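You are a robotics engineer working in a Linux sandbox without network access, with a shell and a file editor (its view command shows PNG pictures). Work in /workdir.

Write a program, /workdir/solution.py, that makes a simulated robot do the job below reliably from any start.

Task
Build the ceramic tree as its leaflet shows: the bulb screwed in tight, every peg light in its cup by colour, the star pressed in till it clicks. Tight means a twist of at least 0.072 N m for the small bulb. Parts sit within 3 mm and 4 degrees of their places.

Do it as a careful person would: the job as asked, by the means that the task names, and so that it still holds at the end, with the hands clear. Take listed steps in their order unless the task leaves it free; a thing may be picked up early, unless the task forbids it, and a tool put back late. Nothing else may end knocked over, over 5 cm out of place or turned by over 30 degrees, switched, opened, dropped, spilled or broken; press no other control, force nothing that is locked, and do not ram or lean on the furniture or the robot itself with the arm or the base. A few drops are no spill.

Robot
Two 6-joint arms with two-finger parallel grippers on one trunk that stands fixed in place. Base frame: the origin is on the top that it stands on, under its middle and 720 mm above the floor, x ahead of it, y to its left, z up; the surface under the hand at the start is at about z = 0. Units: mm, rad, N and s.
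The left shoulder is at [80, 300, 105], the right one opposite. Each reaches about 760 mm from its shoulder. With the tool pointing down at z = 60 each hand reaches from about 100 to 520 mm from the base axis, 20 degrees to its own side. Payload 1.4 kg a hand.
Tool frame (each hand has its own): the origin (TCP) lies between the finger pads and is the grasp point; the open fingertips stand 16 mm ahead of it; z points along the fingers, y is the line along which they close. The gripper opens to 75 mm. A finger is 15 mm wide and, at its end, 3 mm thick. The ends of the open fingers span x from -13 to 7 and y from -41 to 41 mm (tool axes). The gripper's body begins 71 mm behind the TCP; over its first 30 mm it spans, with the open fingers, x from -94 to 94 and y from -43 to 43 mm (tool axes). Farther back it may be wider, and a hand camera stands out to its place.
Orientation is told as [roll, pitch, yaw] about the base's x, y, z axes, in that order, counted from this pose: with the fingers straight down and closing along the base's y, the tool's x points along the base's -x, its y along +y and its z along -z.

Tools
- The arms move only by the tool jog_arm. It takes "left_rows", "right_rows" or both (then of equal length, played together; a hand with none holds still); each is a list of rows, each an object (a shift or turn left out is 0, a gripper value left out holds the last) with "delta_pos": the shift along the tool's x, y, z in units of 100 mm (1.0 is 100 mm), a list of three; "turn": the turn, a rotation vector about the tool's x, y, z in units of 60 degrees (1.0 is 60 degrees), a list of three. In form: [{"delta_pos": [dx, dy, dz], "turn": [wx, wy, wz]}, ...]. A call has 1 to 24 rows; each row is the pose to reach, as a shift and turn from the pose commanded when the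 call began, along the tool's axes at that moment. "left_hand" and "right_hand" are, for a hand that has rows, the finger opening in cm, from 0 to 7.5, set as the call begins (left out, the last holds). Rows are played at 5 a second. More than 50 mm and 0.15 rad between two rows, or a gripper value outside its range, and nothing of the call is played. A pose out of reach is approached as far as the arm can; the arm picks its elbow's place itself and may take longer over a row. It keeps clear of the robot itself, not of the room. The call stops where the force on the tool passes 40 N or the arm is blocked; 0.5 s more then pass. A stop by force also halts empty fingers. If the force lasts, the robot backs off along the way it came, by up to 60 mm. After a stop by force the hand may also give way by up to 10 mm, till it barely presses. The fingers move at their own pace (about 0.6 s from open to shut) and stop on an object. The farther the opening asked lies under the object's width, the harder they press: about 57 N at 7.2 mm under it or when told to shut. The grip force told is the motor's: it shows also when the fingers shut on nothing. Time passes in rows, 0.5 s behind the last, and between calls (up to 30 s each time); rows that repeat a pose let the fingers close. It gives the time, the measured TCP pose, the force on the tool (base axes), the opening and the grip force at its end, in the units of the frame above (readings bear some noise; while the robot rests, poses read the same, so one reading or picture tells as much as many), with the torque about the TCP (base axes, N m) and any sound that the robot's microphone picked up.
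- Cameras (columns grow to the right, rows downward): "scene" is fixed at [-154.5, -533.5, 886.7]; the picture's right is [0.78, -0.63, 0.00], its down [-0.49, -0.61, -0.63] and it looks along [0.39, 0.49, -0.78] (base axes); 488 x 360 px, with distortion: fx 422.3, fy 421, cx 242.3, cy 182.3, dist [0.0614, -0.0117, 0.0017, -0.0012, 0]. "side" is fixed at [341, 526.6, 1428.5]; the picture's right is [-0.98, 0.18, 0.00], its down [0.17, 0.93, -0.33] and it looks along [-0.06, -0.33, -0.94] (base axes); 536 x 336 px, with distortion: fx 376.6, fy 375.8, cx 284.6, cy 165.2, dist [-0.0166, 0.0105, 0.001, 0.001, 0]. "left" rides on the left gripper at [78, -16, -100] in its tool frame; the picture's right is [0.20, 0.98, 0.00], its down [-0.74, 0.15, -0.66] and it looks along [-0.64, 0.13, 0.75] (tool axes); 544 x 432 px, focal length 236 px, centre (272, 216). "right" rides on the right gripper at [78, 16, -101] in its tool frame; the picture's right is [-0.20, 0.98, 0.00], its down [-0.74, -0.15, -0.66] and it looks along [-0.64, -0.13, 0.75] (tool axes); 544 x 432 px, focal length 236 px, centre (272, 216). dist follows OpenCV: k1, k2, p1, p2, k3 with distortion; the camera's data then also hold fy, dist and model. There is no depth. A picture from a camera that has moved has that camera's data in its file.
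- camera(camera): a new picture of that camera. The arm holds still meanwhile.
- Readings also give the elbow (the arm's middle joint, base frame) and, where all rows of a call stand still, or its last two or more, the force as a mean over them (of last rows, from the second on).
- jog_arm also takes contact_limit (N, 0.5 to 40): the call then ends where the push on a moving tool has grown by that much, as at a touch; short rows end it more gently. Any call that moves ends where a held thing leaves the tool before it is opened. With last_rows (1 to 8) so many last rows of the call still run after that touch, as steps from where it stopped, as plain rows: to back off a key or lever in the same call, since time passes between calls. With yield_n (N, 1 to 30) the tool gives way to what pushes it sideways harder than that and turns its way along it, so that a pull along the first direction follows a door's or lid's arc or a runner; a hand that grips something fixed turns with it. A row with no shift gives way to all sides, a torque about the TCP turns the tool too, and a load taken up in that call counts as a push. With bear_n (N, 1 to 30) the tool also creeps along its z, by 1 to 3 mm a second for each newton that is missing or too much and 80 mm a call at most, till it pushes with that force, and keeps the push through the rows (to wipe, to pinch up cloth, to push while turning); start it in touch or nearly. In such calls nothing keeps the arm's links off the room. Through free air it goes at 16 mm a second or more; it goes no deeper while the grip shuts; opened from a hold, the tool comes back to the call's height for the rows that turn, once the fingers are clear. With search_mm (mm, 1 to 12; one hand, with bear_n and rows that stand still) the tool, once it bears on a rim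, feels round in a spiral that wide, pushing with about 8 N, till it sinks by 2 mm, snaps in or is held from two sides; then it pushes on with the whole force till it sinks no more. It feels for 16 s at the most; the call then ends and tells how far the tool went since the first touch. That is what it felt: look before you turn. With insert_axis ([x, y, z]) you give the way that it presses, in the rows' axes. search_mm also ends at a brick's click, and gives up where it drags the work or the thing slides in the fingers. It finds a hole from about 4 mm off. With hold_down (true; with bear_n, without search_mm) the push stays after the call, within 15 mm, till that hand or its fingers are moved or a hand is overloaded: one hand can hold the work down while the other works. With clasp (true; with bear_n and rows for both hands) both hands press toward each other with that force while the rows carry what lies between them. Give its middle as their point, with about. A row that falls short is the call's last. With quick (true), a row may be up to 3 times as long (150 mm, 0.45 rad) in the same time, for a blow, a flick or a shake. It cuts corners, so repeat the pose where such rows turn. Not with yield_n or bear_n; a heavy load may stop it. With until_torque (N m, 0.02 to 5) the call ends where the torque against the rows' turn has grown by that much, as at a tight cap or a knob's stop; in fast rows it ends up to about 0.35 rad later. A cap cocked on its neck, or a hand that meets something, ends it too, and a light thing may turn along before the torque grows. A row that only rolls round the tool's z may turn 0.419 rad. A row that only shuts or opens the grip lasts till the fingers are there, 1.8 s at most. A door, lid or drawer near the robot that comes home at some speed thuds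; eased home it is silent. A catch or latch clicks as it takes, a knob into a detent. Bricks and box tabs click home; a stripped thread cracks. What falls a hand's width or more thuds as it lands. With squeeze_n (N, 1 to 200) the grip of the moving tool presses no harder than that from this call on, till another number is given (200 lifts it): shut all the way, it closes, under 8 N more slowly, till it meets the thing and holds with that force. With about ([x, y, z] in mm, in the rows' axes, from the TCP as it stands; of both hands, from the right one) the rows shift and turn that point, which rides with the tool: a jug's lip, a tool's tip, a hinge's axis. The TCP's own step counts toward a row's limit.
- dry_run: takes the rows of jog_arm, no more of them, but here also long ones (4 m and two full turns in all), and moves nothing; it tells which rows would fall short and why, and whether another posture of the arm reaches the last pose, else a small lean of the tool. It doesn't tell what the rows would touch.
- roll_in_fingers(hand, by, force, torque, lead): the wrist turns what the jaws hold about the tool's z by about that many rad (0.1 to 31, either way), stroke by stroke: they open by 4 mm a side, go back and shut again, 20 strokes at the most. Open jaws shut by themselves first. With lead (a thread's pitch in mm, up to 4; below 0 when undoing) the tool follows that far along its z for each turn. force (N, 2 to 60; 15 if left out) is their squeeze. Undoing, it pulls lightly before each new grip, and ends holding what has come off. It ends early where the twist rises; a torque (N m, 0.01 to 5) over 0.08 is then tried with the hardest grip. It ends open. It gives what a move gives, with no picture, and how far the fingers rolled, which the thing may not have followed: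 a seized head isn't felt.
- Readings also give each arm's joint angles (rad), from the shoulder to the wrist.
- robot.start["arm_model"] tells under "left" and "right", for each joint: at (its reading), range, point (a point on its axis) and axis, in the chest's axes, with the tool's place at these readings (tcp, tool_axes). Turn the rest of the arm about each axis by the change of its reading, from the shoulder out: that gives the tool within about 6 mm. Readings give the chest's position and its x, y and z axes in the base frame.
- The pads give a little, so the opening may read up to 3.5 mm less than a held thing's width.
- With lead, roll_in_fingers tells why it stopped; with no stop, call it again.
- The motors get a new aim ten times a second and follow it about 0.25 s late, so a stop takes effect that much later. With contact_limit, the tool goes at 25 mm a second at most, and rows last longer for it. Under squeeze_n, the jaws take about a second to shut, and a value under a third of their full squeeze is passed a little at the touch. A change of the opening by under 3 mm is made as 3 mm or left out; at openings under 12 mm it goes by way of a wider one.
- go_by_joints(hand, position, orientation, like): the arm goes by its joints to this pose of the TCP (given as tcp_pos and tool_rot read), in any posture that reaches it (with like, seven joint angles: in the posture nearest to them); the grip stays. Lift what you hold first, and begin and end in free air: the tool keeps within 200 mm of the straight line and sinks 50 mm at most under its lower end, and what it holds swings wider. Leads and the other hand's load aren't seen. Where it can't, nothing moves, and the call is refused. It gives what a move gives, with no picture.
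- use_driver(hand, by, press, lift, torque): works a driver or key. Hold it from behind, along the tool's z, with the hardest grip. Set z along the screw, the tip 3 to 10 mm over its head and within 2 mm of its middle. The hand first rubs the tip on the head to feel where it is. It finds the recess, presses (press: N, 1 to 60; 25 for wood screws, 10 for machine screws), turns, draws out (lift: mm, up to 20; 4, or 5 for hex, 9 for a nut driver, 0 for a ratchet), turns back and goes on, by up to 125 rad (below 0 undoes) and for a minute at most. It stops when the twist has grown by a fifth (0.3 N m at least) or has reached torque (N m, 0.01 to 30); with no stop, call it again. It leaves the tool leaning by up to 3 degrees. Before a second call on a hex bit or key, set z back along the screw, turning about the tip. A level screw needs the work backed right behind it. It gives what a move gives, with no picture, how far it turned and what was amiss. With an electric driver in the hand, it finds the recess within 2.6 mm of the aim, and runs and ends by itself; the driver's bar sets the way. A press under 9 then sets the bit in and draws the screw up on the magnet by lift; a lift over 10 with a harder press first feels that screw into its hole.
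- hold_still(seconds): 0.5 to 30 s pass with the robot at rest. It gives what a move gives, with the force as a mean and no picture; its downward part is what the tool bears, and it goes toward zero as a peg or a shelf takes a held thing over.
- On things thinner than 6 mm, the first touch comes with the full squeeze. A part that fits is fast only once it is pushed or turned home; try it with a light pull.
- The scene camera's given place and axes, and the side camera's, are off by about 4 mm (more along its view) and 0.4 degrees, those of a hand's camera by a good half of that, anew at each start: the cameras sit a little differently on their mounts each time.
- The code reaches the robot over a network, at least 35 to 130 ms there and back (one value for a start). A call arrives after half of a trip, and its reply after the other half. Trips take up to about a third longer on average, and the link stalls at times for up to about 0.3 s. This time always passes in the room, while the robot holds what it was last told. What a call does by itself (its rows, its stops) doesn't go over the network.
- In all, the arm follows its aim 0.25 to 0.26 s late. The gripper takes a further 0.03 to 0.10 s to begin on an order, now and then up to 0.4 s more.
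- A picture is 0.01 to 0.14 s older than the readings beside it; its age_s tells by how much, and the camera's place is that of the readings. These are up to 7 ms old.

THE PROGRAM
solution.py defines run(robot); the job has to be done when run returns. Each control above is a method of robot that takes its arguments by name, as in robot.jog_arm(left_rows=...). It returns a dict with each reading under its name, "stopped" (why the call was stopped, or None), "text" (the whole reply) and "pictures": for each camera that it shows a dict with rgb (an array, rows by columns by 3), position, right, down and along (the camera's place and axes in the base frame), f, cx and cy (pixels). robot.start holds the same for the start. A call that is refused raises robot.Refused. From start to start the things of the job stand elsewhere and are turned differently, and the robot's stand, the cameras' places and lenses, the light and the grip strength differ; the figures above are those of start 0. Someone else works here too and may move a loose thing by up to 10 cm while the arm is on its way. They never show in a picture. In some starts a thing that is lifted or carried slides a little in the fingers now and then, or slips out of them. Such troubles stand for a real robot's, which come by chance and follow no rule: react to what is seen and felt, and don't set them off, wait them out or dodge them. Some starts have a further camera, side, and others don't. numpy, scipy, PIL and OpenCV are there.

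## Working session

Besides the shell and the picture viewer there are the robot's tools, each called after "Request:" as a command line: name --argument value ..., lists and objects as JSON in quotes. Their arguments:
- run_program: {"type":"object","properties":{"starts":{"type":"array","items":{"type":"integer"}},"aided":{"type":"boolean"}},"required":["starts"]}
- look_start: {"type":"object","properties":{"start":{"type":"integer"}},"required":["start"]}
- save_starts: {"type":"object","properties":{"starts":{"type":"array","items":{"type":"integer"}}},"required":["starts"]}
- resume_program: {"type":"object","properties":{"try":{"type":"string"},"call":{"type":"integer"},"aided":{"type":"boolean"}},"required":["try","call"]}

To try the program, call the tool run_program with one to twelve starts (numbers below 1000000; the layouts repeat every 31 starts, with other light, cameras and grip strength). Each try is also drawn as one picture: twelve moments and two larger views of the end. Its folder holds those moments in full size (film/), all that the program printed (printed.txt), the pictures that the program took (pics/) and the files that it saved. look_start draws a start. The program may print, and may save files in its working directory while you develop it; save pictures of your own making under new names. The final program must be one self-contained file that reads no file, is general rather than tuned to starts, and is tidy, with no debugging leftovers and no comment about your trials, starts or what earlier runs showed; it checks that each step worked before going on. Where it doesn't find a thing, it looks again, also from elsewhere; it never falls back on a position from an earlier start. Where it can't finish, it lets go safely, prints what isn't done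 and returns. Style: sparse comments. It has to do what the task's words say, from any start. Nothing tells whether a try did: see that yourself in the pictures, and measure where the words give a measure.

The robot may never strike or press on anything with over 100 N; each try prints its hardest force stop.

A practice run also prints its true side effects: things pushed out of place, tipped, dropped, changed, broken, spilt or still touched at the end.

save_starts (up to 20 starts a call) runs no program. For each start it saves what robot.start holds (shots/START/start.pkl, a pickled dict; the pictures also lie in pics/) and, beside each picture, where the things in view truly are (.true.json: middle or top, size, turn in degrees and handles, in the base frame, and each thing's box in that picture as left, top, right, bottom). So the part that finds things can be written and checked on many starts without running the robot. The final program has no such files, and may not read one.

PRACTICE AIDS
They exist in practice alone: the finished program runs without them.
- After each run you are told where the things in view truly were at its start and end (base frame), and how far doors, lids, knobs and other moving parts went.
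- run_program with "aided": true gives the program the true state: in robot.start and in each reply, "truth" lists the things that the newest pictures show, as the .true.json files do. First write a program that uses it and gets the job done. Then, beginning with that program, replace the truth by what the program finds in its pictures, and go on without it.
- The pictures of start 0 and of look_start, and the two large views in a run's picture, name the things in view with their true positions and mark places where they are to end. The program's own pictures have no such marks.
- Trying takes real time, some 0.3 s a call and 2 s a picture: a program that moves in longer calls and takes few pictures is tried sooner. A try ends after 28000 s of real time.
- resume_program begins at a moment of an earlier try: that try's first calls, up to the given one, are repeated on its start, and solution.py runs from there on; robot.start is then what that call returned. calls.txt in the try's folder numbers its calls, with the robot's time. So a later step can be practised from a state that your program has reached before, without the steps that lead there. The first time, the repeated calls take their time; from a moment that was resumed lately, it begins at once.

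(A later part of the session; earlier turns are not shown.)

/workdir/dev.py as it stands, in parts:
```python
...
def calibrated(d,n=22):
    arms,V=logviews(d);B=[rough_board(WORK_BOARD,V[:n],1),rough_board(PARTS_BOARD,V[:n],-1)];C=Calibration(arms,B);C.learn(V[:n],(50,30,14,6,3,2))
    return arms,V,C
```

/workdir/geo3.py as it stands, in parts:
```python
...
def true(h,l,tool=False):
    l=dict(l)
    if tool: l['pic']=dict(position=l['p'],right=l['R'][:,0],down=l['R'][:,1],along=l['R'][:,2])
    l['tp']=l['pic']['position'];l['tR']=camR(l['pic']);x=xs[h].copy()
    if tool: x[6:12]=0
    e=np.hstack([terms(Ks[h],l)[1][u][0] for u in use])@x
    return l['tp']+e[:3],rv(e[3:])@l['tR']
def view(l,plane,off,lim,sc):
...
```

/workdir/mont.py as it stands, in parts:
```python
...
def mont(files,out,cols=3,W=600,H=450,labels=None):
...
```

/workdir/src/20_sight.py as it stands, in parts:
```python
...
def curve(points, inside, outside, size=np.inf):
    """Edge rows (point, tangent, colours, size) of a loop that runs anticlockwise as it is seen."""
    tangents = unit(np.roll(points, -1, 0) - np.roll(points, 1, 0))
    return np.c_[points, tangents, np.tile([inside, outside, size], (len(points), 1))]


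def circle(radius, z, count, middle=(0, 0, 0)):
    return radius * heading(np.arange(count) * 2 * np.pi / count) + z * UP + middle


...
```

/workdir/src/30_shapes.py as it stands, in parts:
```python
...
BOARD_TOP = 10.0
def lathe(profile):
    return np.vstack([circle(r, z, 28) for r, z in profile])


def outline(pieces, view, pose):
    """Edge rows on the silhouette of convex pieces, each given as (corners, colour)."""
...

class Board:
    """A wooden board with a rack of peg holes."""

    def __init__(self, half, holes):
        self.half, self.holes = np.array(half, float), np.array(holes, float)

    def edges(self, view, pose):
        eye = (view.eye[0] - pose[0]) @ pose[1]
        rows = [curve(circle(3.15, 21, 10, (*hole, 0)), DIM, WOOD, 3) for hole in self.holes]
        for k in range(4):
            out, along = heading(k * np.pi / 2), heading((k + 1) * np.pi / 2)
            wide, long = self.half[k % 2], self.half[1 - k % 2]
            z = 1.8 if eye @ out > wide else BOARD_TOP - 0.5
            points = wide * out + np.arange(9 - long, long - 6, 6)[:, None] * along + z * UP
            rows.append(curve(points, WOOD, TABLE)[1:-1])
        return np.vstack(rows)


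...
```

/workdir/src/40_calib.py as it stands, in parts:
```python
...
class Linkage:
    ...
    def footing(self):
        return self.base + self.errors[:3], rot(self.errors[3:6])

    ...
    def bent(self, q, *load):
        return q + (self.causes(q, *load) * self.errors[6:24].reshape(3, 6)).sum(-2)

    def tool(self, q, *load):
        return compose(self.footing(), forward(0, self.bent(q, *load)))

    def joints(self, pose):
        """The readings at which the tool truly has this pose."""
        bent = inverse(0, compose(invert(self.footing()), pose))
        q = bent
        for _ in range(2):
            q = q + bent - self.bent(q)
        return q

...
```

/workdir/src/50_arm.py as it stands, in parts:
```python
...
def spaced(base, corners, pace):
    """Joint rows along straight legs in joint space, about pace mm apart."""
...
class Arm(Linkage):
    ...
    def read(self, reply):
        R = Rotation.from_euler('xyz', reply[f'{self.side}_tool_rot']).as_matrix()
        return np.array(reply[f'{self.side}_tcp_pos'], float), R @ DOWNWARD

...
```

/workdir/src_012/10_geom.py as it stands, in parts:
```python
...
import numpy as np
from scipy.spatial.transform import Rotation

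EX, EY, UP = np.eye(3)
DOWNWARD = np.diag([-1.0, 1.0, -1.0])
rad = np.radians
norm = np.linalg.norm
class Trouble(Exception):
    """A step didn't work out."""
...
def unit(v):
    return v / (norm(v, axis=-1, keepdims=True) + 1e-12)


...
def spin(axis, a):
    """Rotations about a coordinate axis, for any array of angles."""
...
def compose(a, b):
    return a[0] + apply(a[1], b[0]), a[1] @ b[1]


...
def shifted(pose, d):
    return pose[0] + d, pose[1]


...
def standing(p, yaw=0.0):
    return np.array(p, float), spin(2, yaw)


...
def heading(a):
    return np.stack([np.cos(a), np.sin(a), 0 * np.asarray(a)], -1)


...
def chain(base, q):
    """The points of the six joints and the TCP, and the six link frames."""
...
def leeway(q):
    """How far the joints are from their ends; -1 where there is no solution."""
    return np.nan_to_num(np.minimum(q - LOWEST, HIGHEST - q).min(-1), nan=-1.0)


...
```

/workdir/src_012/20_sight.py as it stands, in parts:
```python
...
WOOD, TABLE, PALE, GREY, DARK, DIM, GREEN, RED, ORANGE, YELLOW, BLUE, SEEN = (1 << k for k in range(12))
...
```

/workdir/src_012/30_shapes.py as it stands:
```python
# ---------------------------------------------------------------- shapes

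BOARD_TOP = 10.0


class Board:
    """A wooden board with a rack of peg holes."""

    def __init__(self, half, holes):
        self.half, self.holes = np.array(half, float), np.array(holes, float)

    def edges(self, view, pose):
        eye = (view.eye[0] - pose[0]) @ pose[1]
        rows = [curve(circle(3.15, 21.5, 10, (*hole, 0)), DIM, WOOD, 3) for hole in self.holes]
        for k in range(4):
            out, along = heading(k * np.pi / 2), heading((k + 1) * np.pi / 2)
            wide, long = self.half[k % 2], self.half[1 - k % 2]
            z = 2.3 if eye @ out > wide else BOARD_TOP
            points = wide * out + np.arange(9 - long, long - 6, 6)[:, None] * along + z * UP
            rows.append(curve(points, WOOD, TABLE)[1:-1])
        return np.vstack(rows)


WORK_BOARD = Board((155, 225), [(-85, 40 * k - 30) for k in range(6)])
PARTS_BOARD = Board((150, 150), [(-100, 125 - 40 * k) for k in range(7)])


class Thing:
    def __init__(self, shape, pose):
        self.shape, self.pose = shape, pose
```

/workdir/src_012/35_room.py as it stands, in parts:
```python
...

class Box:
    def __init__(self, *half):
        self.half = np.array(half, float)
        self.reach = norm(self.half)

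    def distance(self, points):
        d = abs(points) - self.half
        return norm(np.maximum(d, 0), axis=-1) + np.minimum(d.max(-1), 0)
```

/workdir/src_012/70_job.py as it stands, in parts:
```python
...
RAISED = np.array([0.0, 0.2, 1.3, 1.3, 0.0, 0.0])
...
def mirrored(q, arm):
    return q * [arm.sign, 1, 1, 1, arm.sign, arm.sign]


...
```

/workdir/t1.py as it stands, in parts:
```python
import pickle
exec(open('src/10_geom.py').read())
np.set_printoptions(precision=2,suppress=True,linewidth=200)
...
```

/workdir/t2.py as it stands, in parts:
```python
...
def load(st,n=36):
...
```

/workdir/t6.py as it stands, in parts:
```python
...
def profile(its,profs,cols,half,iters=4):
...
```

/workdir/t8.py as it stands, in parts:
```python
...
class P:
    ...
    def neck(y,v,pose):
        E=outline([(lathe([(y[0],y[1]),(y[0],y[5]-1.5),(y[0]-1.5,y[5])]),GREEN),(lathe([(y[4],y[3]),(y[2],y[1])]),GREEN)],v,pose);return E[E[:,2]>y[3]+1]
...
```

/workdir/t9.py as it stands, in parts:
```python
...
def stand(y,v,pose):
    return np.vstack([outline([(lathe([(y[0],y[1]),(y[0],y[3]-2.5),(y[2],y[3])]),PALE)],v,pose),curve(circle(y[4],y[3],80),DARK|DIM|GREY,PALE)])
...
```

```bash
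cd /workdir && ls runs runs/012_start3 runs/012_start3/pics | head -120; cat xa.py; python3 -c "
import json;d=json.load(open('shots/3/pics/000_scene.true.json'));print(json.dumps(d)[:3500])"; cat mont.py
```

```text
runs:
003_start0
004_start0
005_start0
006_start0
006_start26
006_start5
007_start0
008_start0
009_start0
009_start26
010_start26
011_start3
011_start7
012_start3
012_start7

runs/012_start3:
calls.txt
film
film.png
pics
printed.txt
rec.pkl
solution.py

runs/012_start3/pics:
000_left.json
000_left.png
000_right.json
000_right.png
000_scene.json
000_scene.png
000_side.json
000_side.png
005_left.json
005_left.png
007_left.json
007_left.png
010_left.json
010_left.png
012_left.json
012_left.png
015_left.json
015_left.png
017_left.json
017_left.png
020_left.json
020_left.png
022_left.json
022_left.png
025_left.json
025_left.png
027_left.json
027_left.png
030_left.json
030_left.png
038_right.json
038_right.png
040_right.json
040_right.png
043_right.json
043_right.png
045_right.json
045_right.png
048_right.json
048_right.png
050_right.json
050_right.png
053_right.json
053_right.png
055_right.json
055_right.png
058_right.json
058_right.png
060_right.json
060_right.png
063_right.json
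063_right.png
071_left.json
071_left.png
073_left.json
073_left.png
075_left.json
075_left.png
079_left.json
079_left.png
081_left.json
081_left.png
083_left.json
083_left.png
115_left.json
115_left.png
119_left.json
119_left.png
123_left.json
123_left.png
126_left.json
126_left.png
131_left.json
131_left.png
136_left.json
136_left.png
140_left.json
140_left.png
145_left.json
145_left.png
150_left.json
150_left.png
153_left.json
153_left.png
157_left.json
157_left.png
162_left.json
162_left.png
166_left.json
166_left.png
221_right.json
221_right.png
223_right.json
def truth(robot):
    T={}
    for o in robot.start['truth']: T[o['name'],tuple(o['centre'])]=o
    return list(T.values())
def toolat(p,az,tilt,roll=0): return np.array(p,float),spin(2,az)@spin(1,-tilt)@DOWNWARD@spin(2,roll)
LOG={}
def run(robot):
    arms=[Arm(robot,'left'),Arm(robot,'right')]; cal,views=survey(arms); LOG.update(cal=cal,views=views,play=[],close=[],arms=arms,settle=[],press=[])
    for a in arms: print(a.errors[:3],(a.errors[3:30]*1e3).round(1),a.errors[30:33],(a.errors[33:]*1e3).round(1),'\nfr',a.friction*1e3,a.droop*1e3)
    T=truth(robot); rng=np.random.default_rng(0)
    def clear(a,q,op=0):
        p,R=a.tool(q);H=hand_spheres(op,a.sign);c=p+H[:,:3]@R.T;L,r=limb_spheres(a,q);c=np.vstack([c,L]);r=np.r_[H[:,3],r]
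        d=min((c[:,2]-r-25).min(),(500-c[:,0]-r).min())
        for o in T+[dict(centre=cal.boards[0].pose[0]+[-60,-158,33],size=[104,104,46],tilt=0,name='s')]:
            if 'board' in o['name'] or 'leaflet' in o['name']: continue
            s=np.array(o['size'])/2; s=np.array([max(s[:2])]*2+[s[2]]) if o['tilt']<30 else np.array([s[2],s[2],s[0]])
            d=min(d,(Box(*s).distance(c-o['centre'])-r).min())
        return d
    for a in arms:
        a.grip(60)
        # play test
        q0=a.joints(toolat([330,a.sign*290,150],0,0.15))
        for s in(1,-1):
            a.glide([q0-s*.06*np.array([1,1,-1,-1,1,1])]); a.glide([q0],pace=10)
            for k in(0,.55,-.55):
                qq=a.q.copy() if k==0 else qq
                if k: a.jog([qq+a.droop+k*s*a.friction*np.array([1,1,-1,-1,1,1])]*3)
                LOG['play'].append((s,k,a.look()))
        # settle test
        for t in range(6):
            g=q0+rng.normal(0,.05,6); a.glide([g],pace=12); e=[g-a.q]
            for i in range(3): a.pulse(g-a.q); e.append(g-a.q)
            LOG['settle'].append(e)
        a.glide([mirrored(RAISED,a)])
        # close views
        want=[o for o in T if a.sign*o['centre'][1]>-50 and 'board' not in o['name'] and 'leaflet' not in o['name'] and 'stand' not in o['name']]
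        pegs=[o for o in want if 'peg' in o['name'] and o['foot_top_z'][0]!=12][:2]
        want=[o for o in want if 'peg' not in o['name']]+pegs+([dict(name='stand',centre=cal.boards[0].pose[0]+[-60,-158,33])] if a.sign>0 else [])
        for o in want:
            for el,az in((.35,(-1.5,1.5)),(.7,(-1.5,1.5)),(1.3,(-1.5,1.5))):
                best=None
                for t in range(250):
                    z=rng.uniform(*az)+(np.pi if rng.random()<.3 else 0); dist=rng.uniform(105,230); e=el+rng.uniform(-.1,.15)
                    d=heading(z)*np.cos(e)-UP*np.sin(e); eye=np.array(o['centre'])-d*dist
                    R=spin(2,z)@spin(1,np.pi/2-e-rng.uniform(.1,.6)and -(np.pi/2-e-rng.uniform(.1,.6)))@DOWNWARD
                    q=a.joints((eye-R@a.mount[0],R))
                    if leeway(q)<.12 or abs(q[0])>1.1 or (best and dist>best[0]) or clear(a,q,60)<14: continue
                    up=q.copy(); up[1]-=.3
                    if up[1]<-.75 or np.hypot(*(chain(a.base,up)[0][4]-a.base)[:2])<110: continue
                    if min(clear(a,u,60) for u in [*np.linspace(q,up,6),*np.linspace(up,mirrored(RAISED,a)-[0,.2,0,0,0,0],10)])<13: continue
                    best=(dist,q,up)
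                if best:
                    a.glide([best[2],best[1]]); LOG['close'].append((o,a.look())); a.glide([best[2],mirrored(RAISED,a)-[0,.2,0,0,0,0]])
                else: print('none',o['name'],el)
        if a.sign>0:
            for tilt,side in((0,0),(.6,0),(.2,.5)):
                def P(z): 
                    R=spin(2,-1.1)@spin(0,side)@spin(1,-tilt)@DOWNWARD; return np.array([215,-40,z])-16*R[:,2],R
                a.grip(0,10); a.glide([a.joints(P(130)),a.joints(P(25))]); a.glide([a.joints(P(-2))],pace=5,learn=False)
                for F in(0,3,6,9,12,16,20,12,6):
                    J=jacobian(a.base,a.q); tq=(carry(16*a.pose()[1][:,2])@J)[:3].T@np.array([0,0,-F])/1000
                    a.jog([a.q+a.droop+tq/STIFFNESS]*4); r=a.reply
                    LOG['press'].append((F,a.q,a.strain(),r['left_wrist_force'],r['left_wrist_torque'],a.pose()))
                    print(F,a.strain()*1e3,r['left_wrist_force'],r['left_wrist_torque'],a.pose()[0]+16*a.pose()[1][:,2])
                a.jog([a.q+a.droop]); a.glide([a.joints(P(130))],learn=False)
            a.glide([mirrored(RAISED,a)])
        if a.sign<0:
            a.glide([a.joints(toolat([400,-150,210],.3,.9))]); LOG['leaf']=a.look(); a.glide([mirrored(RAISED,a)])
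        a.glide([mirrored(PARKED,a)])
    E=np.array(LOG['settle'])*1e3; print('settle rms\n',np.sqrt((E**2).mean(0)))
    for a in arms: print('fr',a.friction*1e3,a.droop*1e3)
{"time_s": 0.0, "things": [{"name": "large tree tier", "centre": [462.0, 399.0, 43.0], "size": [194.0, 194.0, 66.0], "yaw": 36.0, "tilt": 0, "foot_top_z": [10.0, 76.0], "box": [184, 68, 241, 106]}, {"name": "red peg light", "centre": [228.0, 506.0, 6.0], "size": [13.0, 12.0, 33.0], "yaw": 28.0, "tilt": 90, "foot_top_z": [-2.0, 14.0], "box": [134, 98, 140, 103]}, {"name": "yellow peg light", "centre": [272.0, -246.0, 29.0], "size": [13.0, 12.0, 33.0], "yaw": -89.0, "tilt": 0, "foot_top_z": [12.0, 45.0], "box": [304, 234, 310, 242]}, {"name": "red peg light", "centre": [270.0, 295.0, 29.0], "size": [13.0, 12.0, 33.0], "yaw": -90.0, "tilt": 0, "foot_top_z": [12.0, 45.0], "box": [179, 119, 183, 126]}, {"name": "yellow peg light", "centre": [304.0, -388.0, 27.0], "size": [13.0, 12.0, 33.0], "yaw": -65.0, "tilt": 0, "foot_top_z": [10.0, 43.0], "box": [360, 270, 367, 279]}, {"name": "red peg light", "centre": [192.0, 166.0, 17.0], "size": [13.0, 12.0, 33.0], "yaw": 159.0, "tilt": 0, "foot_top_z": [0.0, 33.0], "box": [180, 156, 185, 165]}, {"name": "yellow peg light", "centre": [241.0, -475.0, 27.0], "size": [13.0, 12.0, 33.0], "yaw": -106.0, "tilt": 0, "foot_top_z": [10.0, 43.0], "box": [373, 318, 380, 326]}, {"name": "medium tree tier", "centre": [399.0, -239.0, 41.0], "size": [144.0, 144.0, 62.0], "yaw": -105.0, "tilt": 0, "foot_top_z": [10.0, 72.0], "box": [315, 193, 371, 238]}, {"name": "blue peg light", "centre": [270.0, 375.0, 29.0], "size": [13.0, 12.0, 33.0], "yaw": -90.0, "tilt": 0, "foot_top_z": [12.0, 45.0], "box": [165, 106, 169, 113]}, {"name": "blue peg light", "centre": [270.0, 255.0, 29.0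], "size": [13.0, 12.0, 33.0], "yaw": -90.0, "tilt": 0, "foot_top_z": [12.0, 45.0], "box": [186, 126, 190, 133]}, {"name": "blue peg light", "centre": [273.0, -326.0, 29.0], "size": [13.0, 12.0, 33.0], "yaw": -89.0, "tilt": 0, "foot_top_z": [12.0, 45.0], "box": [330, 257, 336, 265]}, {"name": "small tree tier", "centre": [439.0, -1.0, 40.0], "size": [94.0, 94.0, 66.0], "yaw": 98.0, "tilt": 9, "foot_top_z": [-1.0, 81.0], "box": [271, 139, 295, 167]}, {"name": "orange peg light", "centre": [270.0, 335.0, 29.0], "size": [13.0, 12.0, 33.0], "yaw": -90.0, "tilt": 0, "foot_top_z": [12.0, 45.0], "box": [171, 112, 176, 120]}, {"name": "orange peg light", "centre": [273.0, -286.0, 29.0], "size": [13.0, 12.0, 33.0], "yaw": -89.0, "tilt": 0, "foot_top_z": [12.0, 45.0], "box": [316, 246, 322, 254]}, {"name": "orange peg light", "centre": [304.0, -420.0, 27.0], "size": [13.0, 12.0, 33.0], "yaw": -171.0, "tilt": 0, "foot_top_z": [10.0, 43.0], "box": [372, 280, 378, 289]}, {"name": "small bulb", "centre": [383.0, -364.0, 21.0], "size": [22.0, 22.0, 50.0], "yaw": -13.0, "tilt": 94, "foot_top_z": [5.0, 37.0], "box": [368, 240, 386, 258]}]}
import cv2,sys,numpy as np
def mont(files,out,cols=3,W=600,H=450,labels=None):
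    ims=[]
    for i,f in enumerate(files):
        im=cv2.imread(f) if isinstance(f,str) else f
        if im is None: im=np.zeros((H,W,3),np.uint8)
        s=min(W/im.shape[1],H/im.shape[0])
        im=cv2.resize(im,None,fx=s,fy=s,interpolation=cv2.INTER_CUBIC if s>1 else cv2.INTER_AREA)
        c=np.zeros((H,W,3),np.uint8); c[:im.shape[0],:im.shape[1]]=im[:H,:W]
        lab=labels[i] if labels else (f[-28:] if isinstance(f,str) else str(i))
        cv2.putText(c,lab,(4,14),0,0.45,(0,255,255),1)
        ims.append(c)
    while len(ims)%cols: ims.append(np.zeros((H,W,3),np.uint8))
    cv2.imwrite(out,np.vstack([np.hstack(ims[i:i+cols]) for i in range(0,len(ims),cols)]))
if __name__=='__main__':
    mont(sys.argv[5:],sys.argv[1],int(sys.argv[2]),int(sys.argv[3]),int(sys.argv[4]))
```

View /workdir/start0/pics/000_scene.png

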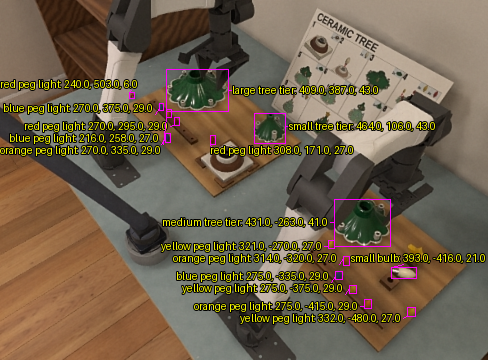

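```bash
cd /workdir && cat > t11.py <<'E'
from dev import *
arms,V,C=calibrated('runs/012_start3')
mont([v.rgb[...,::-1].astype('u1') for v in V[:12]],'v/a.png',4,480,381,[str(i) for i in range(12)])
E
python3 t11.py; cat t8.py | head -80
```

```text
from dev import *
D=pickle.load(open('close2.pkl','rb'))
class P:
    def __init__(s,f,x): s.f=f;s.x=x
    def edges(s,v,pose): return s.f(s.x,v,pose)
def paramfit(f,x,its,iters=4,maxd=330,doubt=np.diag([3,3,.15,.003,.003,.1]),sig=1.):
    x=np.array(x,float)
    for k in range(iters):
        H=np.eye(len(x))/sig**2;g=0;ms=[]
        for it in its:
            vs=[v for v in it['views'] if norm(v.eye[0]-it['pose'][0])<maxd];dd=it.get('doubt',doubt)
            p=it['pose']=fit(P(f,x),it['pose0'] if k==0 else nudged(it['pose'],[0,0,(it['pose0'][0][2]-it['pose'][0][2])*(dd[2,2]<1),0,0,0][:3]*np.ones(3).tolist().__len__()//3 if 0 else np.zeros(6)),vs,dd,(5,3,2) if k==0 else(2,))
            Hh=np.zeros((len(x)+6,)*2);gg=np.zeros(len(x)+6);Pi=np.linalg.inv(dd@dd.T);Hh[-6:,-6:]=Pi;gg[-6:]=Pi@gap(p,it['pose0'])*[0,0,1,1,1,0]
            for v in vs:
                E=f(x,v,p);pr=v.match(E,p,2)
                if len(pr)<5: continue
                m,J=v.misses(pr,p);A=[]
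                for j in range(len(x)):
                    y=x.copy();y[j]+=.05;E2=f(y,v,p)
                    u=v.project(p[0]+E2[:,:3]@p[1].T);u0=v.project(p[0]+pr[:,:3]@p[1].T);i=norm(u[None]-u0[:,None],axis=2).argmin(1)
                    A.append(np.clip(((u[i]-u0)*pr[:,5:]).sum(1)/.05,-8,8))
                A=np.c_[np.array(A).T,J];w=1/(1+(m/.6)**2)**2/.25;Hh+=A.T@(A*w[:,None]);gg+=A.T@(w*m);ms.append(m)
            n=len(x);K=Hh[:n,n:]@np.linalg.inv(Hh[n:,n:]);H+=Hh[:n,:n]-K@Hh[n:,:n];g=g+gg[:n]-K@gg[n:]
        x-=np.linalg.solve(H,g)
    ms=np.concatenate(ms+[[0]]);print('  x',x.round(2),'sd',np.sqrt(np.diag(np.linalg.inv(H))).round(2),'mad',np.median(abs(ms)).round(2),len(ms),[it['pose'][0].round(1) for it in its])
    return x
def world(st,c):
    V,B,T=D[st]
    if st==3: pb=(np.array([373.,-330,0]),) 
    return np.array(c,float)+np.r_[B[0][0][:2]-[355,245],0]
def tierf(N):
    def f(x,v,pose):
        a=(np.arange(12*14)+.5)*2*np.pi/168
        rows=[curve((x[0]-x[1]*(1-abs(np.cos(6*a)))-x[6]*np.sin(12*a)**2)[:,None]*heading(a)+x[2]*UP,GREEN,PALE)[np.isin(np.arange(168)%14,(6,7),invert=True)]]
        rows+=[curve(circle(x[5],x[4],12,x[3]*heading(k*2*np.pi/N)),GREY|DARK|DIM,PALE,3) for k in range(N)]
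        return np.vstack(rows)
    return f
ims=[];TP={}
if __name__=='__main__':
  for name,N,x0,h,nk in(('large',6,[92,12,5,83.9,21,3.2,0],66,[23,54,31,44,43]),('medium',4,[68.3,8.9,5,58.6,24,3.2,0],62,[17,51,24,42,32]),('small tree',3,[43.9,5.5,5,33.6,30,3.2,0],66,[10,54,10.5,44,16])):
    its=[]
    for st in D:
        o=[o for o in D[st][2] if name in o['name']][0];c=world(st,o['centre'])
        p=standing(c-[0,0,h/2],rad(o['yaw']));dd=np.diag([5,5,.15,.003,.003,.1]) if not o['tilt'] else np.diag([5,5,5,.2,.2,.1])
        vs=[v for v in D[st][0] if norm(v.eye[0]-c)<400];p=fit(P(tierf(N),x0),p,vs,dd,(20,10,5,3))
        its.append(dict(pose0=p if o['tilt'] else (np.r_[p[0][:2],10],p[1]),pose=p,views=vs,doubt=dd))
    print(name);x=paramfit(tierf(N),x0,its,maxd=330)
    for it in its: it['pose0']=it['pose'];it['doubt']=np.diag([.2,.2,.05,.001,.001,.001])
    def cups(y,v,pose):
        E=outline([(lathe([(y[0],y[1]-7),(y[0],y[1])])+y[2]*heading(k*2*np.pi/N),PALE|GREY) for k in range(N)],v,pose);E[:,7]=GREEN;return E[E[:,2]>y[1]-6.5]
    paramfit(cups,[7,x[4]+.7,x[3]],its)
    def neck(y,v,pose):
        E=outline([(lathe([(y[0],y[1]),(y[0],y[5]-1.5),(y[0]-1.5,y[5])]),GREEN),(lathe([(y[4],y[3]),(y[2],y[1])]),GREEN)],v,pose);return E[E[:,2]>y[3]+1]
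    y=paramfit(neck,nk+[h],its,iters=8,sig=2)
    it=its[0];v=min([v for v in it['views'] if norm(v.eye[0]-it['pose'][0])<250 and v.colours(it['pose'][0][None,None]+[0,0,50])[0,0]],key=lambda v:v.eye[0][2]);ims.append(overlay(v,[(P(neck,y),it['pose']),(P(tierf(N),x),it['pose'])],3,box=(it['pose'][0]+[0,0,40],130)))
  its=[dict(pose0=standing(D[st][1][0][0]+D[st][1][0][1]@[-60,-158,10]),views=D[st][0]) for st in D]
  for it in its: it['pose']=it['pose0']
  def stand(x,v,pose):
    return np.vstack([curve(circle(x[0],x[1],60),DARK|DIM|GREY,PALE),])
  print('stand');x=paramfit(stand,[25,46],its,maxd=350);print([it['pose'][0]-it['pose0'][0] for it in its])
  for it in its: it['pose0']=it['pose'];it['doubt']=np.diag([.2,.2,.05,.001,.001,.001])
  def ring(y,v,pose):
    E=outline([(lathe([(y[0],y[1]),(y[0],y[4]-y[3]),(y[2],y[4])]),PALE)],v,pose);return E
  y=paramfit(ring,[31,32,29,3,46],its,iters=6,sig=2)
  def sock(y,v,pose):
    E=np.vstack([curve(circle(y[0],y[1],24),DARK|DIM,SEEN),curve(circle(y[2],y[1],30),DARK,SEEN)]);return E
  it=its[1]
  for v in sorted([v for v in it['views'] if v.colours(it['pose'][0][None,None]+[0,0,40])[0,0]],key=lambda v:norm(v.eye[0]-it['pose'][0]))[:3]:
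    w=copy.copy(v) if 0 else v;im=overlay(v,[(P(ring,y),it['pose']),(P(stand,x),it['pose']),(P(sock,[6,40,10]),it['pose'])],3,box=(it['pose'][0]+[0,0,40],90));ims.append((255*(im/255.)**.6).astype('u1'))
  mont(ims,'v/a.png',3,560,560)
```

View /workdir/v/a.png

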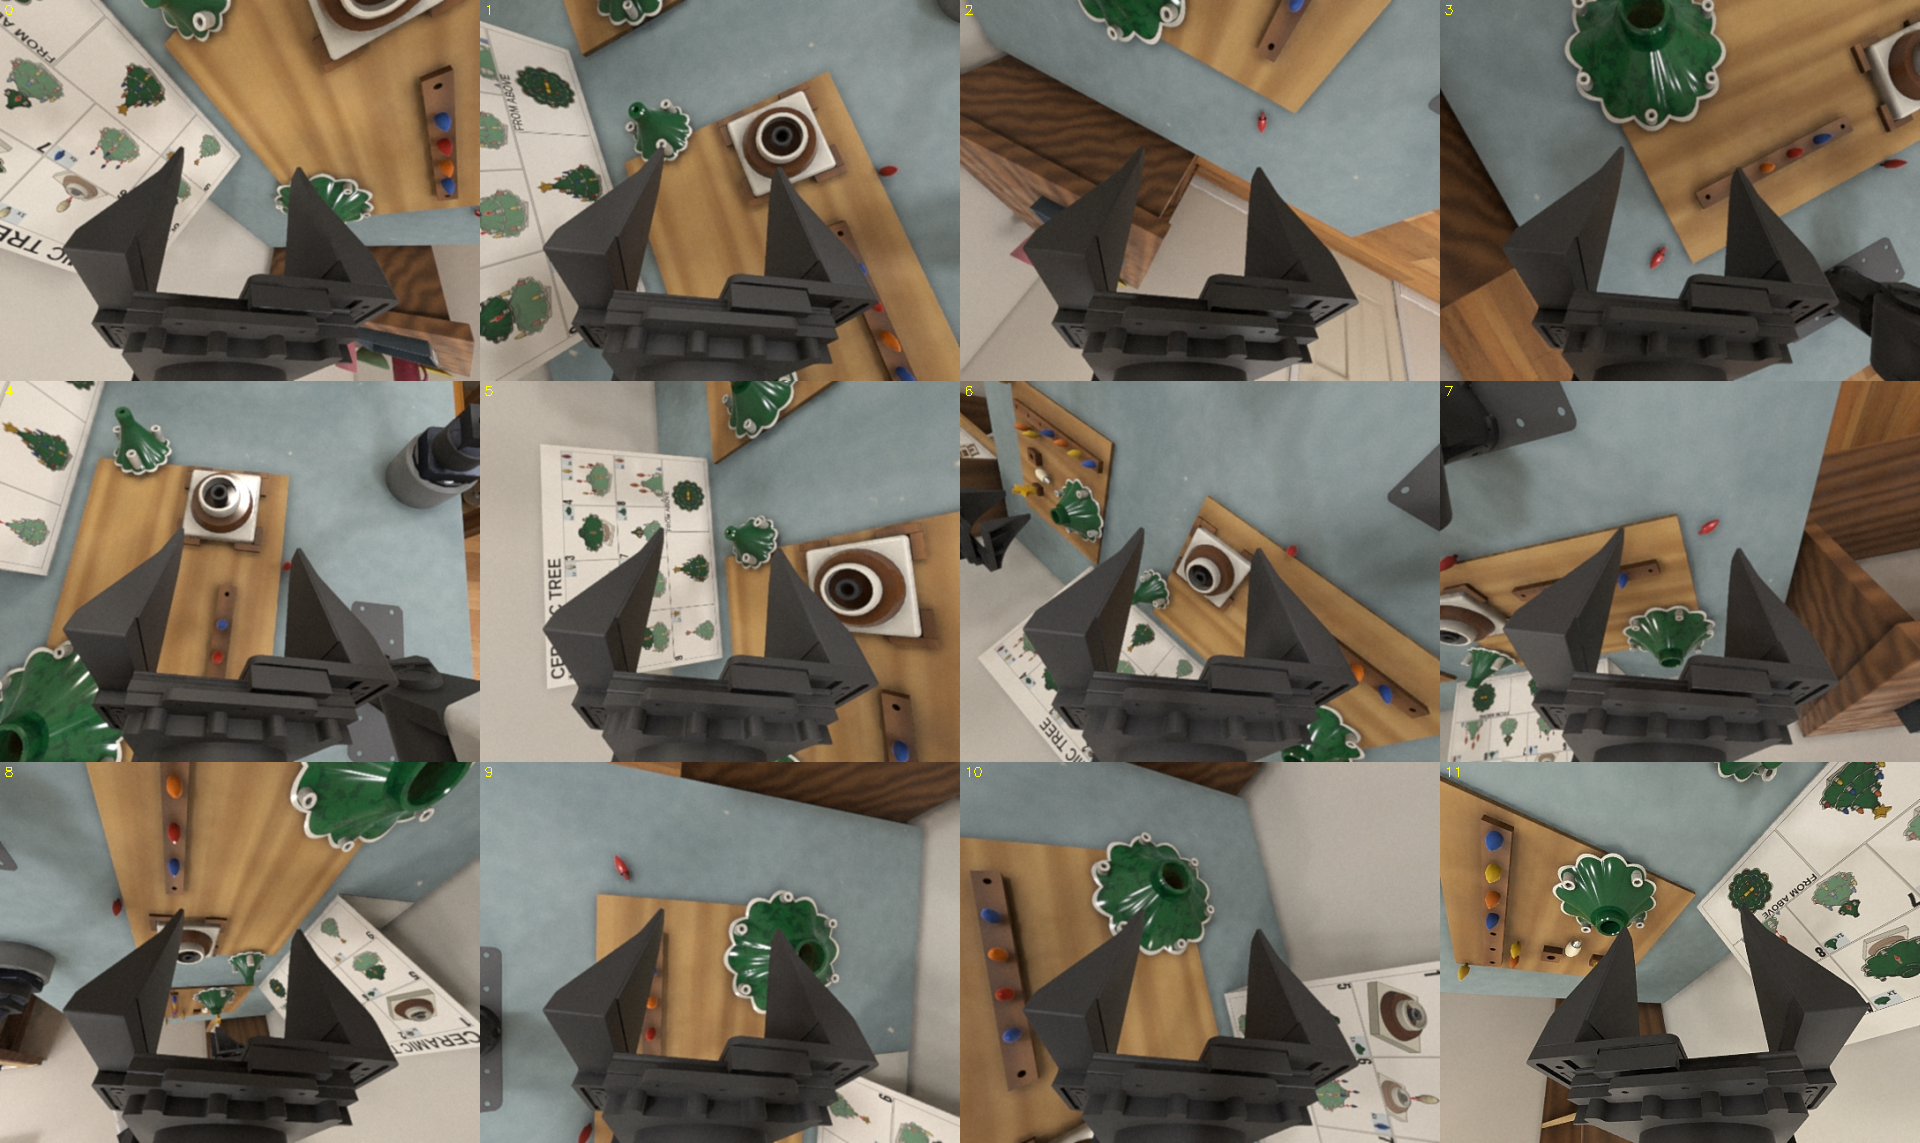

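```bash
cd /workdir && python3 - <<'E'
s=open('src/30_shapes.py').read()
i=s.index('class Board:')
head=s[:i]
body='''class Box:
    def __init__(self, *half):
        self.half = np.array(half, float)
        self.reach = norm(self.half)

    def distance(self, points):
        d = abs(points) - self.half
        return norm(np.maximum(d, 0), axis=-1) + np.minimum(d.max(-1), 0)


class Board(Box):
    """A wooden board with a rack of peg holes."""

    def __init__(self, half, holes):
        super().__init__(*half, BOARD_TOP)
        self.holes = np.array(holes, float)

    def edges(self, view, pose):
        eye = (view.eye[0] - pose[0]) @ pose[1]
        rows = [curve(circle(3.15, 21, 10, (*hole, 0)), DIM, WOOD, 3) for hole in self.holes]
        for k in range(4):
            out, along = heading(k * np.pi / 2), heading((k + 1) * np.pi / 2)
            wide, long = self.half[k % 2], self.half[1 - k % 2]
            z = 1.8 if eye @ out > wide else BOARD_TOP - 0.5
            points = wide * out + np.arange(9 - long, long - 6, 6)[:, None] * along + z * UP
            rows.append(curve(points, WOOD, TABLE)[1:-1])
        return np.vstack(rows)


class Round:
    """A shape turned about z, from its profile of (radius, z)."""

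    def __init__(self, profile):
        self.height = profile[-1][1]
        self.profile = np.array([(0, profile[0][1]), *profile, (0, self.height)], float)
        self.reach = norm(self.profile, axis=1).max()

    def distance(self, points):
        r, z = np.hypot(points[:, 0], points[:, 1]), points[:, 2]
        offsets, sides = np.c_[r, z][:, None] - self.profile[:-1], np.diff(self.profile, axis=0)
        along = np.clip((offsets * sides).sum(-1) / (sides * sides).sum(-1), 0, 1)
        inside = r < np.interp(z, self.profile[1:-1, 1], self.profile[1:-1, 0], -1, -1)
        return norm(offsets - along[..., None] * sides, axis=-1).min(1) * np.where(inside, -1, 1)


class Stand(Round):
    def __init__(self):
        super().__init__([(50, 0), (50, 8), (39, 30), (28, 30.3), (28, 46)])
        self.ring = lathe([(28.07, 30.3), (28.07, 42.4), (26.1, 44.4)])

    def edges(self, view, pose):
        return np.vstack([outline([(self.ring, PALE)], view, pose),
                          curve(circle(22.75, 44.4, 60), DARK | DIM | GREY, PALE)])


# A part's origin is at its foot. It is gripped at the height waist, where it is width wide, with the
# fingertips above shoulder. It looks the same after a turn by 1 / turns, and goes depth into its seat.

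class Lamp(Round):
    turns = 36

    def __init__(self, name, colour, stem, glass, waist, squeeze):
        super().__init__(stem + glass)
        self.name, self.colour, self.waist, self.squeeze = name, colour, waist, squeeze
        self.width, self.depth = 2 * self.profile[:, 0].max(), stem[-1][1]
        self.shoulder = self.depth + 2
        self.stem, self.body = lathe(stem), [lathe(glass)]
        self.middle = np.average(self.profile[-1 - len(glass):-1, 1], weights=self.profile[-1 - len(glass):-1, 0]) + 2
        self.spheres = np.array([(0, 0, z, self.width / 2 + 1) for z in np.linspace(5, self.height - 5, 4)])

    def edges(self, view, pose):
        return outline([(self.body[0], self.colour), (self.stem, self.colour)], view, pose)


class Star(Box):
    name, colour, turns = 'star', YELLOW, 2
    waist, middle, width, shoulder, depth, height, squeeze = 38.0, 36.1, 10.4, 24.0, 12.0, 60.5, 40

    def __init__(self):
        super().__init__(24, 6, 30)
        self.reach, self.body = 66, []
        for k in range(5):
            turns = (k + np.array([-0.5, 0, 0.5])) * 2 * np.pi / 5
            kite = [(r * np.sin(a), r * np.cos(a)) for r, a in zip((12.1, 24.4, 12.1), turns)] + [(0, 0)]
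            self.body.append(np.array([(x, y, self.middle + z) for x, z in kite for y in (-5.2, 5.2)]))
        self.spheres = np.array([(0, 0, self.middle, 25), (0, 0, 6, 7)])

    def distance(self, points):
        return super().distance(points - 30 * UP)

    def edges(self, view, pose):
        return outline([(piece, self.colour) for piece in self.body], view, pose)


class Tier(Round):
    """A green cone with a scalloped white rim, a neck, and cups for peg lights."""
    colour, squeeze = GREEN, 25

    def __init__(self, name, rim, scallop, shoulder, neck, cups, depth):
        outer = 1.07 * rim
        super().__init__([(outer, 0), (outer, 6), shoulder, (neck[0], shoulder[1] + 0.1), neck])
        self.name, self.rim, self.depth = name, rim, depth
        self.width, self.waist, self.shoulder = 2 * neck[0], neck[1] - 6, shoulder[1] + 1.5
        self.turns, self.ring, self.brim = cups
        self.cups = circle(self.ring, self.brim, self.turns)
        self.cup = Round([(7, 0), (7, self.brim)])
        self.body = [lathe([(rim - scallop / 2, 5), shoulder]), lathe([(neck[0], shoulder[1]), neck])]
        self.neck = lathe([(neck[0], shoulder[1]), (neck[0], neck[1] - 1.5), (neck[0] - 1.5, neck[1])])
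        a = (np.arange(168) + 0.5) * 2 * np.pi / 168
        lobes = curve((rim - scallop * (1 - abs(np.cos(6 * a))))[:, None] * heading(a) + 5.2 * UP, GREEN, PALE)
        mouths = [curve(circle(3.0, -1.2, 12, cup), GREY | DARK | DIM, PALE, 3) for cup in self.cups]
        self.marks = np.vstack([lobes[abs(np.cos(6 * a)) > 0.2], *mouths])
        rings = [circle(r, 10, 1 + int(r / 2.2)) for r in np.arange(outer - 10, 0, -22)]
        self.spheres = np.array([(*p, 12) for p in np.vstack(rings)] + [(0, 0, 35, shoulder[0] + 5)])

    def distance(self, points):
        sector = 2 * np.pi / self.turns
        nearest = np.round(np.arctan2(points[:, 1], points[:, 0]) / sector) * sector
        return np.minimum(super().distance(points), self.cup.distance(points - self.ring * heading(nearest)))

    def edges(self, view, pose):
        return np.vstack([self.marks, outline([(self.neck, GREEN)], view, pose)])


WORK_BOARD = Board((155, 225), [(-85, 40 * k - 30) for k in range(6)])
PARTS_BOARD = Board((150, 150), [(-100, 125 - 40 * k) for k in range(7)])
STAND, STAR = Stand(), Star()
BULB = Lamp('bulb', CREAM | PALE, [(3, 0), (5.2, 2.3), (5.2, 12)],
            [(8.7, 12.5), (11, 19.7), (11.2, 32.5), (8.2, 43), (3, 49.5)], 29, 15)
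RED_PEG, YELLOW_PEG, BLUE_PEG, ORANGE_PEG = (
    Lamp(f'{name} peg light', colour, [(1.5, 0), (2.45, 1.3), (2.5, 9)],
         [(5.85, 9.1), (6.1, 14), (6.25, 19.3), (4, 26.5), (1, 33)], 20, 10)
    for name, colour in (('red', RED), ('yellow', YELLOW), ('blue', BLUE), ('orange', ORANGE)))
LARGE = Tier('large tier', 91.67, 11.0, (31, 50), (23.7, 66), (6, 84.0, 21.4), 56)
MEDIUM = Tier('medium tier', 68.12, 8.08, (24, 48), (17.8, 62), (4, 58.7, 24.6), 16)
SMALL = Tier('small tier', 43.91, 5.0, (11.5, 52), (10.8, 66), (3, 33.7, 30.6), 14)

# The leaflet: each tier, its height and turn on the tier or stand below, and the lights round it.
LEAFLET = ((LARGE, 30, -90, (RED_PEG, YELLOW_PEG) * 3), (MEDIUM, 50, 30, (BLUE_PEG,) * 4),
           (SMALL, 48, -30, (ORANGE_PEG,) * 3))
PARTS = [BULB, STAR] + [shape for tier, _, _, pegs in LEAFLET for shape in (tier, *pegs)]


'''
open('src/30_shapes.py','w').write(head+body)

open('src/35_room.py','w').write('''# ---------------------------------------------------------------- the room

FAR = 40.0  # clearances are only told apart below this


class Thing:
    def __init__(self, shape, pose):
        self.shape, self.pose = shape, pose
        self.seat, self.lost = None, False

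    def point(self, z):
        return self.pose[0] + z * self.pose[1][:, 2]


class Seat:
    """A place for a part, on a host or, with no host, in the open."""

    def __init__(self, host, place):
        self.host, self.place = host, place

    def pose(self):
        return compose(self.host.pose, self.place) if self.host else self.place


def hand_spheres(opening, sign):
    """Spheres (x, y, z, radius) in the tool's frame that cover fingers, body and camera."""
    spheres = []
    for z in (14.3, 11, 6.5, 1, -6, -14, -23, -33, -44, -55):
        r = np.interp(z, (-58, -40, -20, 0, 16), (28, 20, 11, 6, 3)) / 2
        back = np.interp(z, (-52, -40, -30, 0, 16), (-94, -65, -50, -20, -6))
        for x in np.linspace(back + r, 6 - r, 4 if z > 0 else 5):
            spheres += [(x, side * (opening / 2 + r), z, r) for side in (-1, 1)]
    spheres += [(x, y, z, 19) for x in (-79, -56, -33, -10) for y in (-28, 0, 28) for z in (-70, -95)]
    spheres += [(-44, 0, -125, 36), (90, -16 * sign, -114, 23), (55, -10 * sign, -115, 12), (25, 0, -115, 12)]
    return np.array(spheres)


def arm_spheres(arm, q, hand):
    """Middles and radii of the hand's spheres, then of wrist, forearm and, last, three on the upper arm."""
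    P, frames = chain(0, arm.bent(q))
    limbs = [P[4], P[3]] + [P[2] + u * (P[3] - P[2]) for u in (0, 0.25, 0.5, 0.75)]
    limbs += [P[1] + u * (P[2] - P[1]) for u in (0.25, 0.5, 0.75)]
    middles = np.concatenate([P[6][..., None, :] + hand[:, :3] @ np.swapaxes(frames[5], -1, -2), np.stack(limbs, -2)], -2)
    return arm.footing()[0] + middles @ arm.footing()[1].T, np.r_[hand[:, 3], 55, 45, 55, 40, 38, 38, 36, 36, 36]


class Room:
    """What stands on the table, and how close an arm comes to it."""

    def __init__(self, arms, boards):
        self.arms, self.boards, self.parts = arms, boards, []
        work, spare = boards
        self.stand = Thing(STAND, compose(work.pose, standing([-60, -158, BOARD_TOP])))
        self.fixed = [*boards, self.stand, Thing(Box(66, 66, 10), self.stand.pose)]
        for board, middle, half in ((work, (-85, 70), (12, 112, 21)), (spare, (-100, 5), (12, 132, 21)),
                                    (spare, (-20, -70), (14, 14, 24.5)), (spare, (60, -70), (10, 10, 24))):
            self.fixed.append(Thing(Box(*half), compose(board.pose, standing([*middle, 0]))))
        self.leaflet = Thing(Box(30, 255, 290), compose(work.pose, (np.array([220.0, -241, 0]), spin(1, rad(20)))))
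        self.fixed += [self.leaflet, Thing(Round([(50, 0), (50, 900)]), standing([0, 0, 0]))]
        self.fixed += [Thing(Box(2000, 2000, 100), standing([0, 0, -100])), Thing(Box(50, 900, 900), standing([760, 0, 0]))]
        for arm in arms:
            foot = standing(arm.footing()[0] * [1, 1, 0])
            self.fixed += [Thing(Box(37, 101, 20), foot), Thing(Round([(42, 0), (42, 60)]), foot),
                           Thing(Box(900, 50, 900), standing([0, 750 * arm.sign, 0]))]
        self.racks = [Seat(board, standing([*hole, 12])) for board in boards for hole in board.shape.holes]
        self.holders = {BULB: Seat(spare, standing([-20, -70, 12])), STAR: Seat(spare, standing([60, -70, 12], rad(90)))}

    def floor(self, point):
        return BOARD_TOP * any(all(abs((point - b.pose[0]) @ b.pose[1])[:2] < b.shape.half[:2]) for b in self.boards)

    def distances(self, middles, radii, things):
        """The gap between the spheres and each of the things."""
        gaps = np.full(middles.shape[:-2] + (len(things),), FAR)
        for k, thing in enumerate(things):
            offsets = middles - thing.pose[0]
            near = np.einsum('...i,...i', offsets, offsets) < (thing.shape.reach + radii + FAR) ** 2
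            if near.any():
                d = np.full(near.shape, np.inf)
                d[near] = thing.shape.distance(offsets[near] @ thing.pose[1])
                gaps[..., k] = np.minimum((d - radii).min(-1), FAR)
        return gaps

    def clearances(self, arm, q, hand, skip=None):
        """The arm's gaps to the things, to its own upper arm and to the other arm."""
        middles, radii = arm_spheres(arm, q, hand)
        other = self.arms[arm is self.arms[0]]
        others, sizes = arm_spheres(other, other.q, hand_spheres(other.width, other.sign)[-30::3])
        big = np.flatnonzero(radii[:-9] > 11.5)[::-2]
        own = norm(middles[..., big, None, :] - middles[..., None, -3:, :], axis=-1) - radii[big, None] - radii[-3:]
        big = np.r_[big, -9:-3]
        across = norm(middles[..., big, None, :] - others, axis=-1) - radii[big, None] - sizes - 20
        gaps = self.distances(middles[..., :-3, :], radii[:-3], [t for t in self.fixed + self.parts if t is not skip])
        return np.concatenate([gaps, *(np.minimum(d.min((-1, -2)), FAR)[..., None] for d in (own, across))], -1)

    def in_sight(self, eye, point, skip=None):
        ray = point + np.arange(14, 150, 6)[:, None] * unit(eye - point)
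        return self.distances(ray, np.zeros(len(ray)), [t for t in self.fixed + self.parts if t is not skip]).min() > 1


''')

open('src/55_plan.py','w').write('''# ---------------------------------------------------------------- planning

GRIPS = spin(2, rad(np.arange(0, 360, 10))[:, None]) @ spin(1, rad(np.arange(-90, 91, 7.5))) @ DOWNWARD
PAD = np.array([0, 0, 10.0])  # the spot between the pads that meets a part's waist
SPARE = 12.0  # how much wider than a part the fingers open
HOVER = 30.0


def upright(pose):
    return pose[1][2, 2] > 0.7


def reachable(q):
    """How freely the joints can move there, with the wrist kept off the base's axis."""
    wrist = chain(0, np.nan_to_num(q))[0][4]
    out = wrist[..., 0] * np.cos(q[..., 0]) + wrist[..., 1] * np.sin(q[..., 0])
    return np.where((out > 105) & (q[..., 1] > -0.8), leeway(q), -1)


def grip_poses(room, shape, pose):
    """The tool's poses for all grips on a part at rest, and how far each had to be raised."""
    R = pose[1] @ GRIPS
    waist = pose[0] + shape.waist * pose[1][:, 2]
    lowest = pose[0][2] + shape.shoulder if upright(pose) else room.floor(waist) + 1.5
    tips = np.array(list(itertools.product((-6, 6), (-shape.width / 2 - 9, shape.width / 2 + 9), (16,)))) - PAD
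    rise = np.maximum(lowest - waist[2] - (R[..., 2, :] @ tips.T).min(-1), 0)
    return (waist - R @ PAD + rise[..., None] * UP, R), rise


def pose_costs(room, arm, tools, opening, lift, skip=None):
    """How awkward each tool pose is, with the way straight up from it; inf where it won't do."""
    costs = np.full(tools[0].shape[:-1], np.inf)
    q = np.stack([arm.joints(shifted(tools, h * UP)) for h in (0, lift / 3, lift)])
    free = reachable(q).min(0)
    ok = (free > 0.05) & (abs(q[2] - q[0]).max(-1) < 0.7)
    if ok.any():
        gaps = room.clearances(arm, q[:, ok], hand_spheres(opening, arm.sign), skip).min(0)
        crowded = np.where(gaps > 0.8, (np.maximum(14 - gaps, 0) / 9) ** 2, np.inf).sum(-1)
        costs[ok] = crowded + (np.maximum(0.25 - free[ok], 0) / 0.1) ** 2 + norm(q[0][ok][:, 4:], axis=1) ** 2 / 4
    return costs


def grip_costs(room, arm, shape, pose, lift=HOVER, skip=None):
    tools, rise = grip_poses(room, shape, pose)
    costs = pose_costs(room, arm, tools, shape.width + SPARE, lift, skip)
    slant = np.arccos(np.clip(-tools[1][..., 2, 2], -1, 1))
    costs += slant ** 2 + (tools[1][..., 2, 1] / 0.2) ** 2 + np.where(rise < 5.5, rise / 4, np.inf)
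    if shape is STAR:
        costs[abs(GRIPS[..., 1, 1]) < 0.99] = np.inf
    return costs


def folded(costs, shape):
    """The least cost among grips that the part's symmetry makes alike."""
    return costs.reshape(shape.turns, -1).min(0)


def raised_postures(arm, q):
    p, R = arm.tool(q)
    straight = arm.joints((p + np.array([[30], [60], [110]]) * UP, R))
    leaned = q + np.array([[0.15], [0.3], [0.55]]) * [0, -1, 0, 0, 0, 0]
    levelled = leaned + np.array([[0.1], [0.2], [0.3]]) * [0, 0, -1, 1, 0, 0]
    return np.vstack([straight, leaned, levelled])


def route(room, arm, goal, hand, skip=None, margin=16.0):
    """The corners of a way in joint space that keeps clear of the room."""
    ends = np.array([arm.q, goal])
    spots, end_gaps = arm.tool(ends)[0], room.clearances(arm, ends, hand, skip)
    end_free = min(0.03, reachable(ends).min())

    def clear(a, b):
        q = np.vstack([a, spaced(arm.base, [a, b], 10)])
        away = norm(arm.tool(q)[0][:, None] - spots, axis=2)
        need = np.minimum((end_gaps - 2 + 0.15 * away[..., None]).min(1), margin)
        return reachable(q).min() >= end_free - 0.01 and (room.clearances(arm, q, hand, skip) >= need).all()

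    random = np.random.default_rng(0)
    for count in (0, 40, 150):
        nodes = [ends] + [raised_postures(arm, q) for q in (*ends, ends.mean(0))] + [[mirrored(RAISED, arm)]]
        about = ends[0] + random.random((count, 1)) * (ends[1] - ends[0]) - [0, 0.3, 0, 0, 0, 0]
        nodes = np.vstack(nodes + [about + random.normal(0, 0.35, (count, 6))])
        usable = reachable(nodes) > 0.03
        usable[usable] = room.clearances(arm, nodes[usable], hand, skip).min(-1) > 3
        usable[:2] = True
        nodes = nodes[usable]
        lengths = norm((nodes[:, None] - nodes) * [3, 4, 3, 2, 2, 1], axis=2) + 0.7
        checked = {}
        for _ in range(150):
            before = dijkstra(lengths, indices=1, return_predecessors=True)[1]
            if before[0] < 0:
                break
            way = [0]
            while way[-1] != 1:
                way.append(before[way[-1]])
            for a, b in zip(way, way[1:]):
                if (a, b) not in checked:
                    checked[a, b] = clear(nodes[a], nodes[b])
                if not checked[a, b]:
                    lengths[a, b] = lengths[b, a] = np.inf
                    break
            else:
                return nodes[way[1:]]
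    if margin > 8:
        return route(room, arm, goal, hand, skip, 8.0)
    raise Trouble(f'no clear way for the {arm.side} arm')


''')
s=open('src/10_geom.py').read()
s=s.replace('from scipy.spatial.transform import Rotation','from scipy.sparse.csgraph import dijkstra\nfrom scipy.spatial.transform import Rotation')
open('src/10_geom.py','w').write(s)
E
cat tab.py; ls shots/3 shots/3/pics
```

```text
import json,sys
for i in map(int,sys.argv[1:]):
    t=json.load(open(f'shots/{i}/pics/000_scene.true.json'))['things']
    print('--',i,len(t))
    s=[]
    for o in sorted(t,key=lambda o:('peg' in o['name'],-o['centre'][1] if 'peg' in o['name'] else 0,o['name'])):
        c=o['centre']
        n=o['name'].replace(' peg light','').replace(' tree tier','T').replace('small bulb','BULB')
        s.append(f"{n}({c[0]:.0f},{c[1]:.0f},{c[2]:.0f} y{o['yaw']:.0f}"+(f" T{o['tilt']}" if o['tilt'] else '')+")")
    print(' '.join(s))
shots/3:
pics
start.pkl

shots/3/pics:
000_left.json
000_left.png
000_left.true.json
000_right.json
000_right.png
000_right.true.json
000_scene.json
000_scene.png
000_scene.true.json
000_side.json
000_side.png
000_side.true.json
```

```bash
cd /workdir && cat >> dev.py <<'E'
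NAMES={'large tree tier':LARGE,'medium tree tier':MEDIUM,'small tree tier':SMALL,'small bulb':BULB,'red peg light':RED_PEG,'blue peg light':BLUE_PEG,'yellow peg light':YELLOW_PEG,'orange peg light':ORANGE_PEG}
def truths(n):
    T={}
    for f in glob.glob(f'/workdir/shots/{n}/pics/*.true.json'):
        for o in json.load(open(f))['things']: T[o['name'],tuple(o['centre'])]=o
    return list(T.values())
E
python3 - <<'E'
from dev import *
names=set()
for n in range(31):
    T=truths(n); names|={o['name'] for o in T}
    print(n,len(T),sum('peg' in o['name'] for o in T),[(o['name'][:5],o['centre'],o['yaw']) for o in T if 'peg' not in o['name'] and 'tier' not in o['name'] and 'bulb' not in o['name']]) if n<4 else 0
print(names)
E
```

```text
0 16 12 []
1 16 11 [('yello', [435.0, -410.0, 43.0], -90.0)]
2 16 12 []
3 16 12 []
{'tree leaflet', 'blue peg light', 'tree stand', 'small tree tier', 'large tree tier', 'tree work board', 'tree parts board', 'yellow star', 'medium tree tier', 'small bulb', 'yellow peg light', 'orange peg light', 'red peg light'}
```

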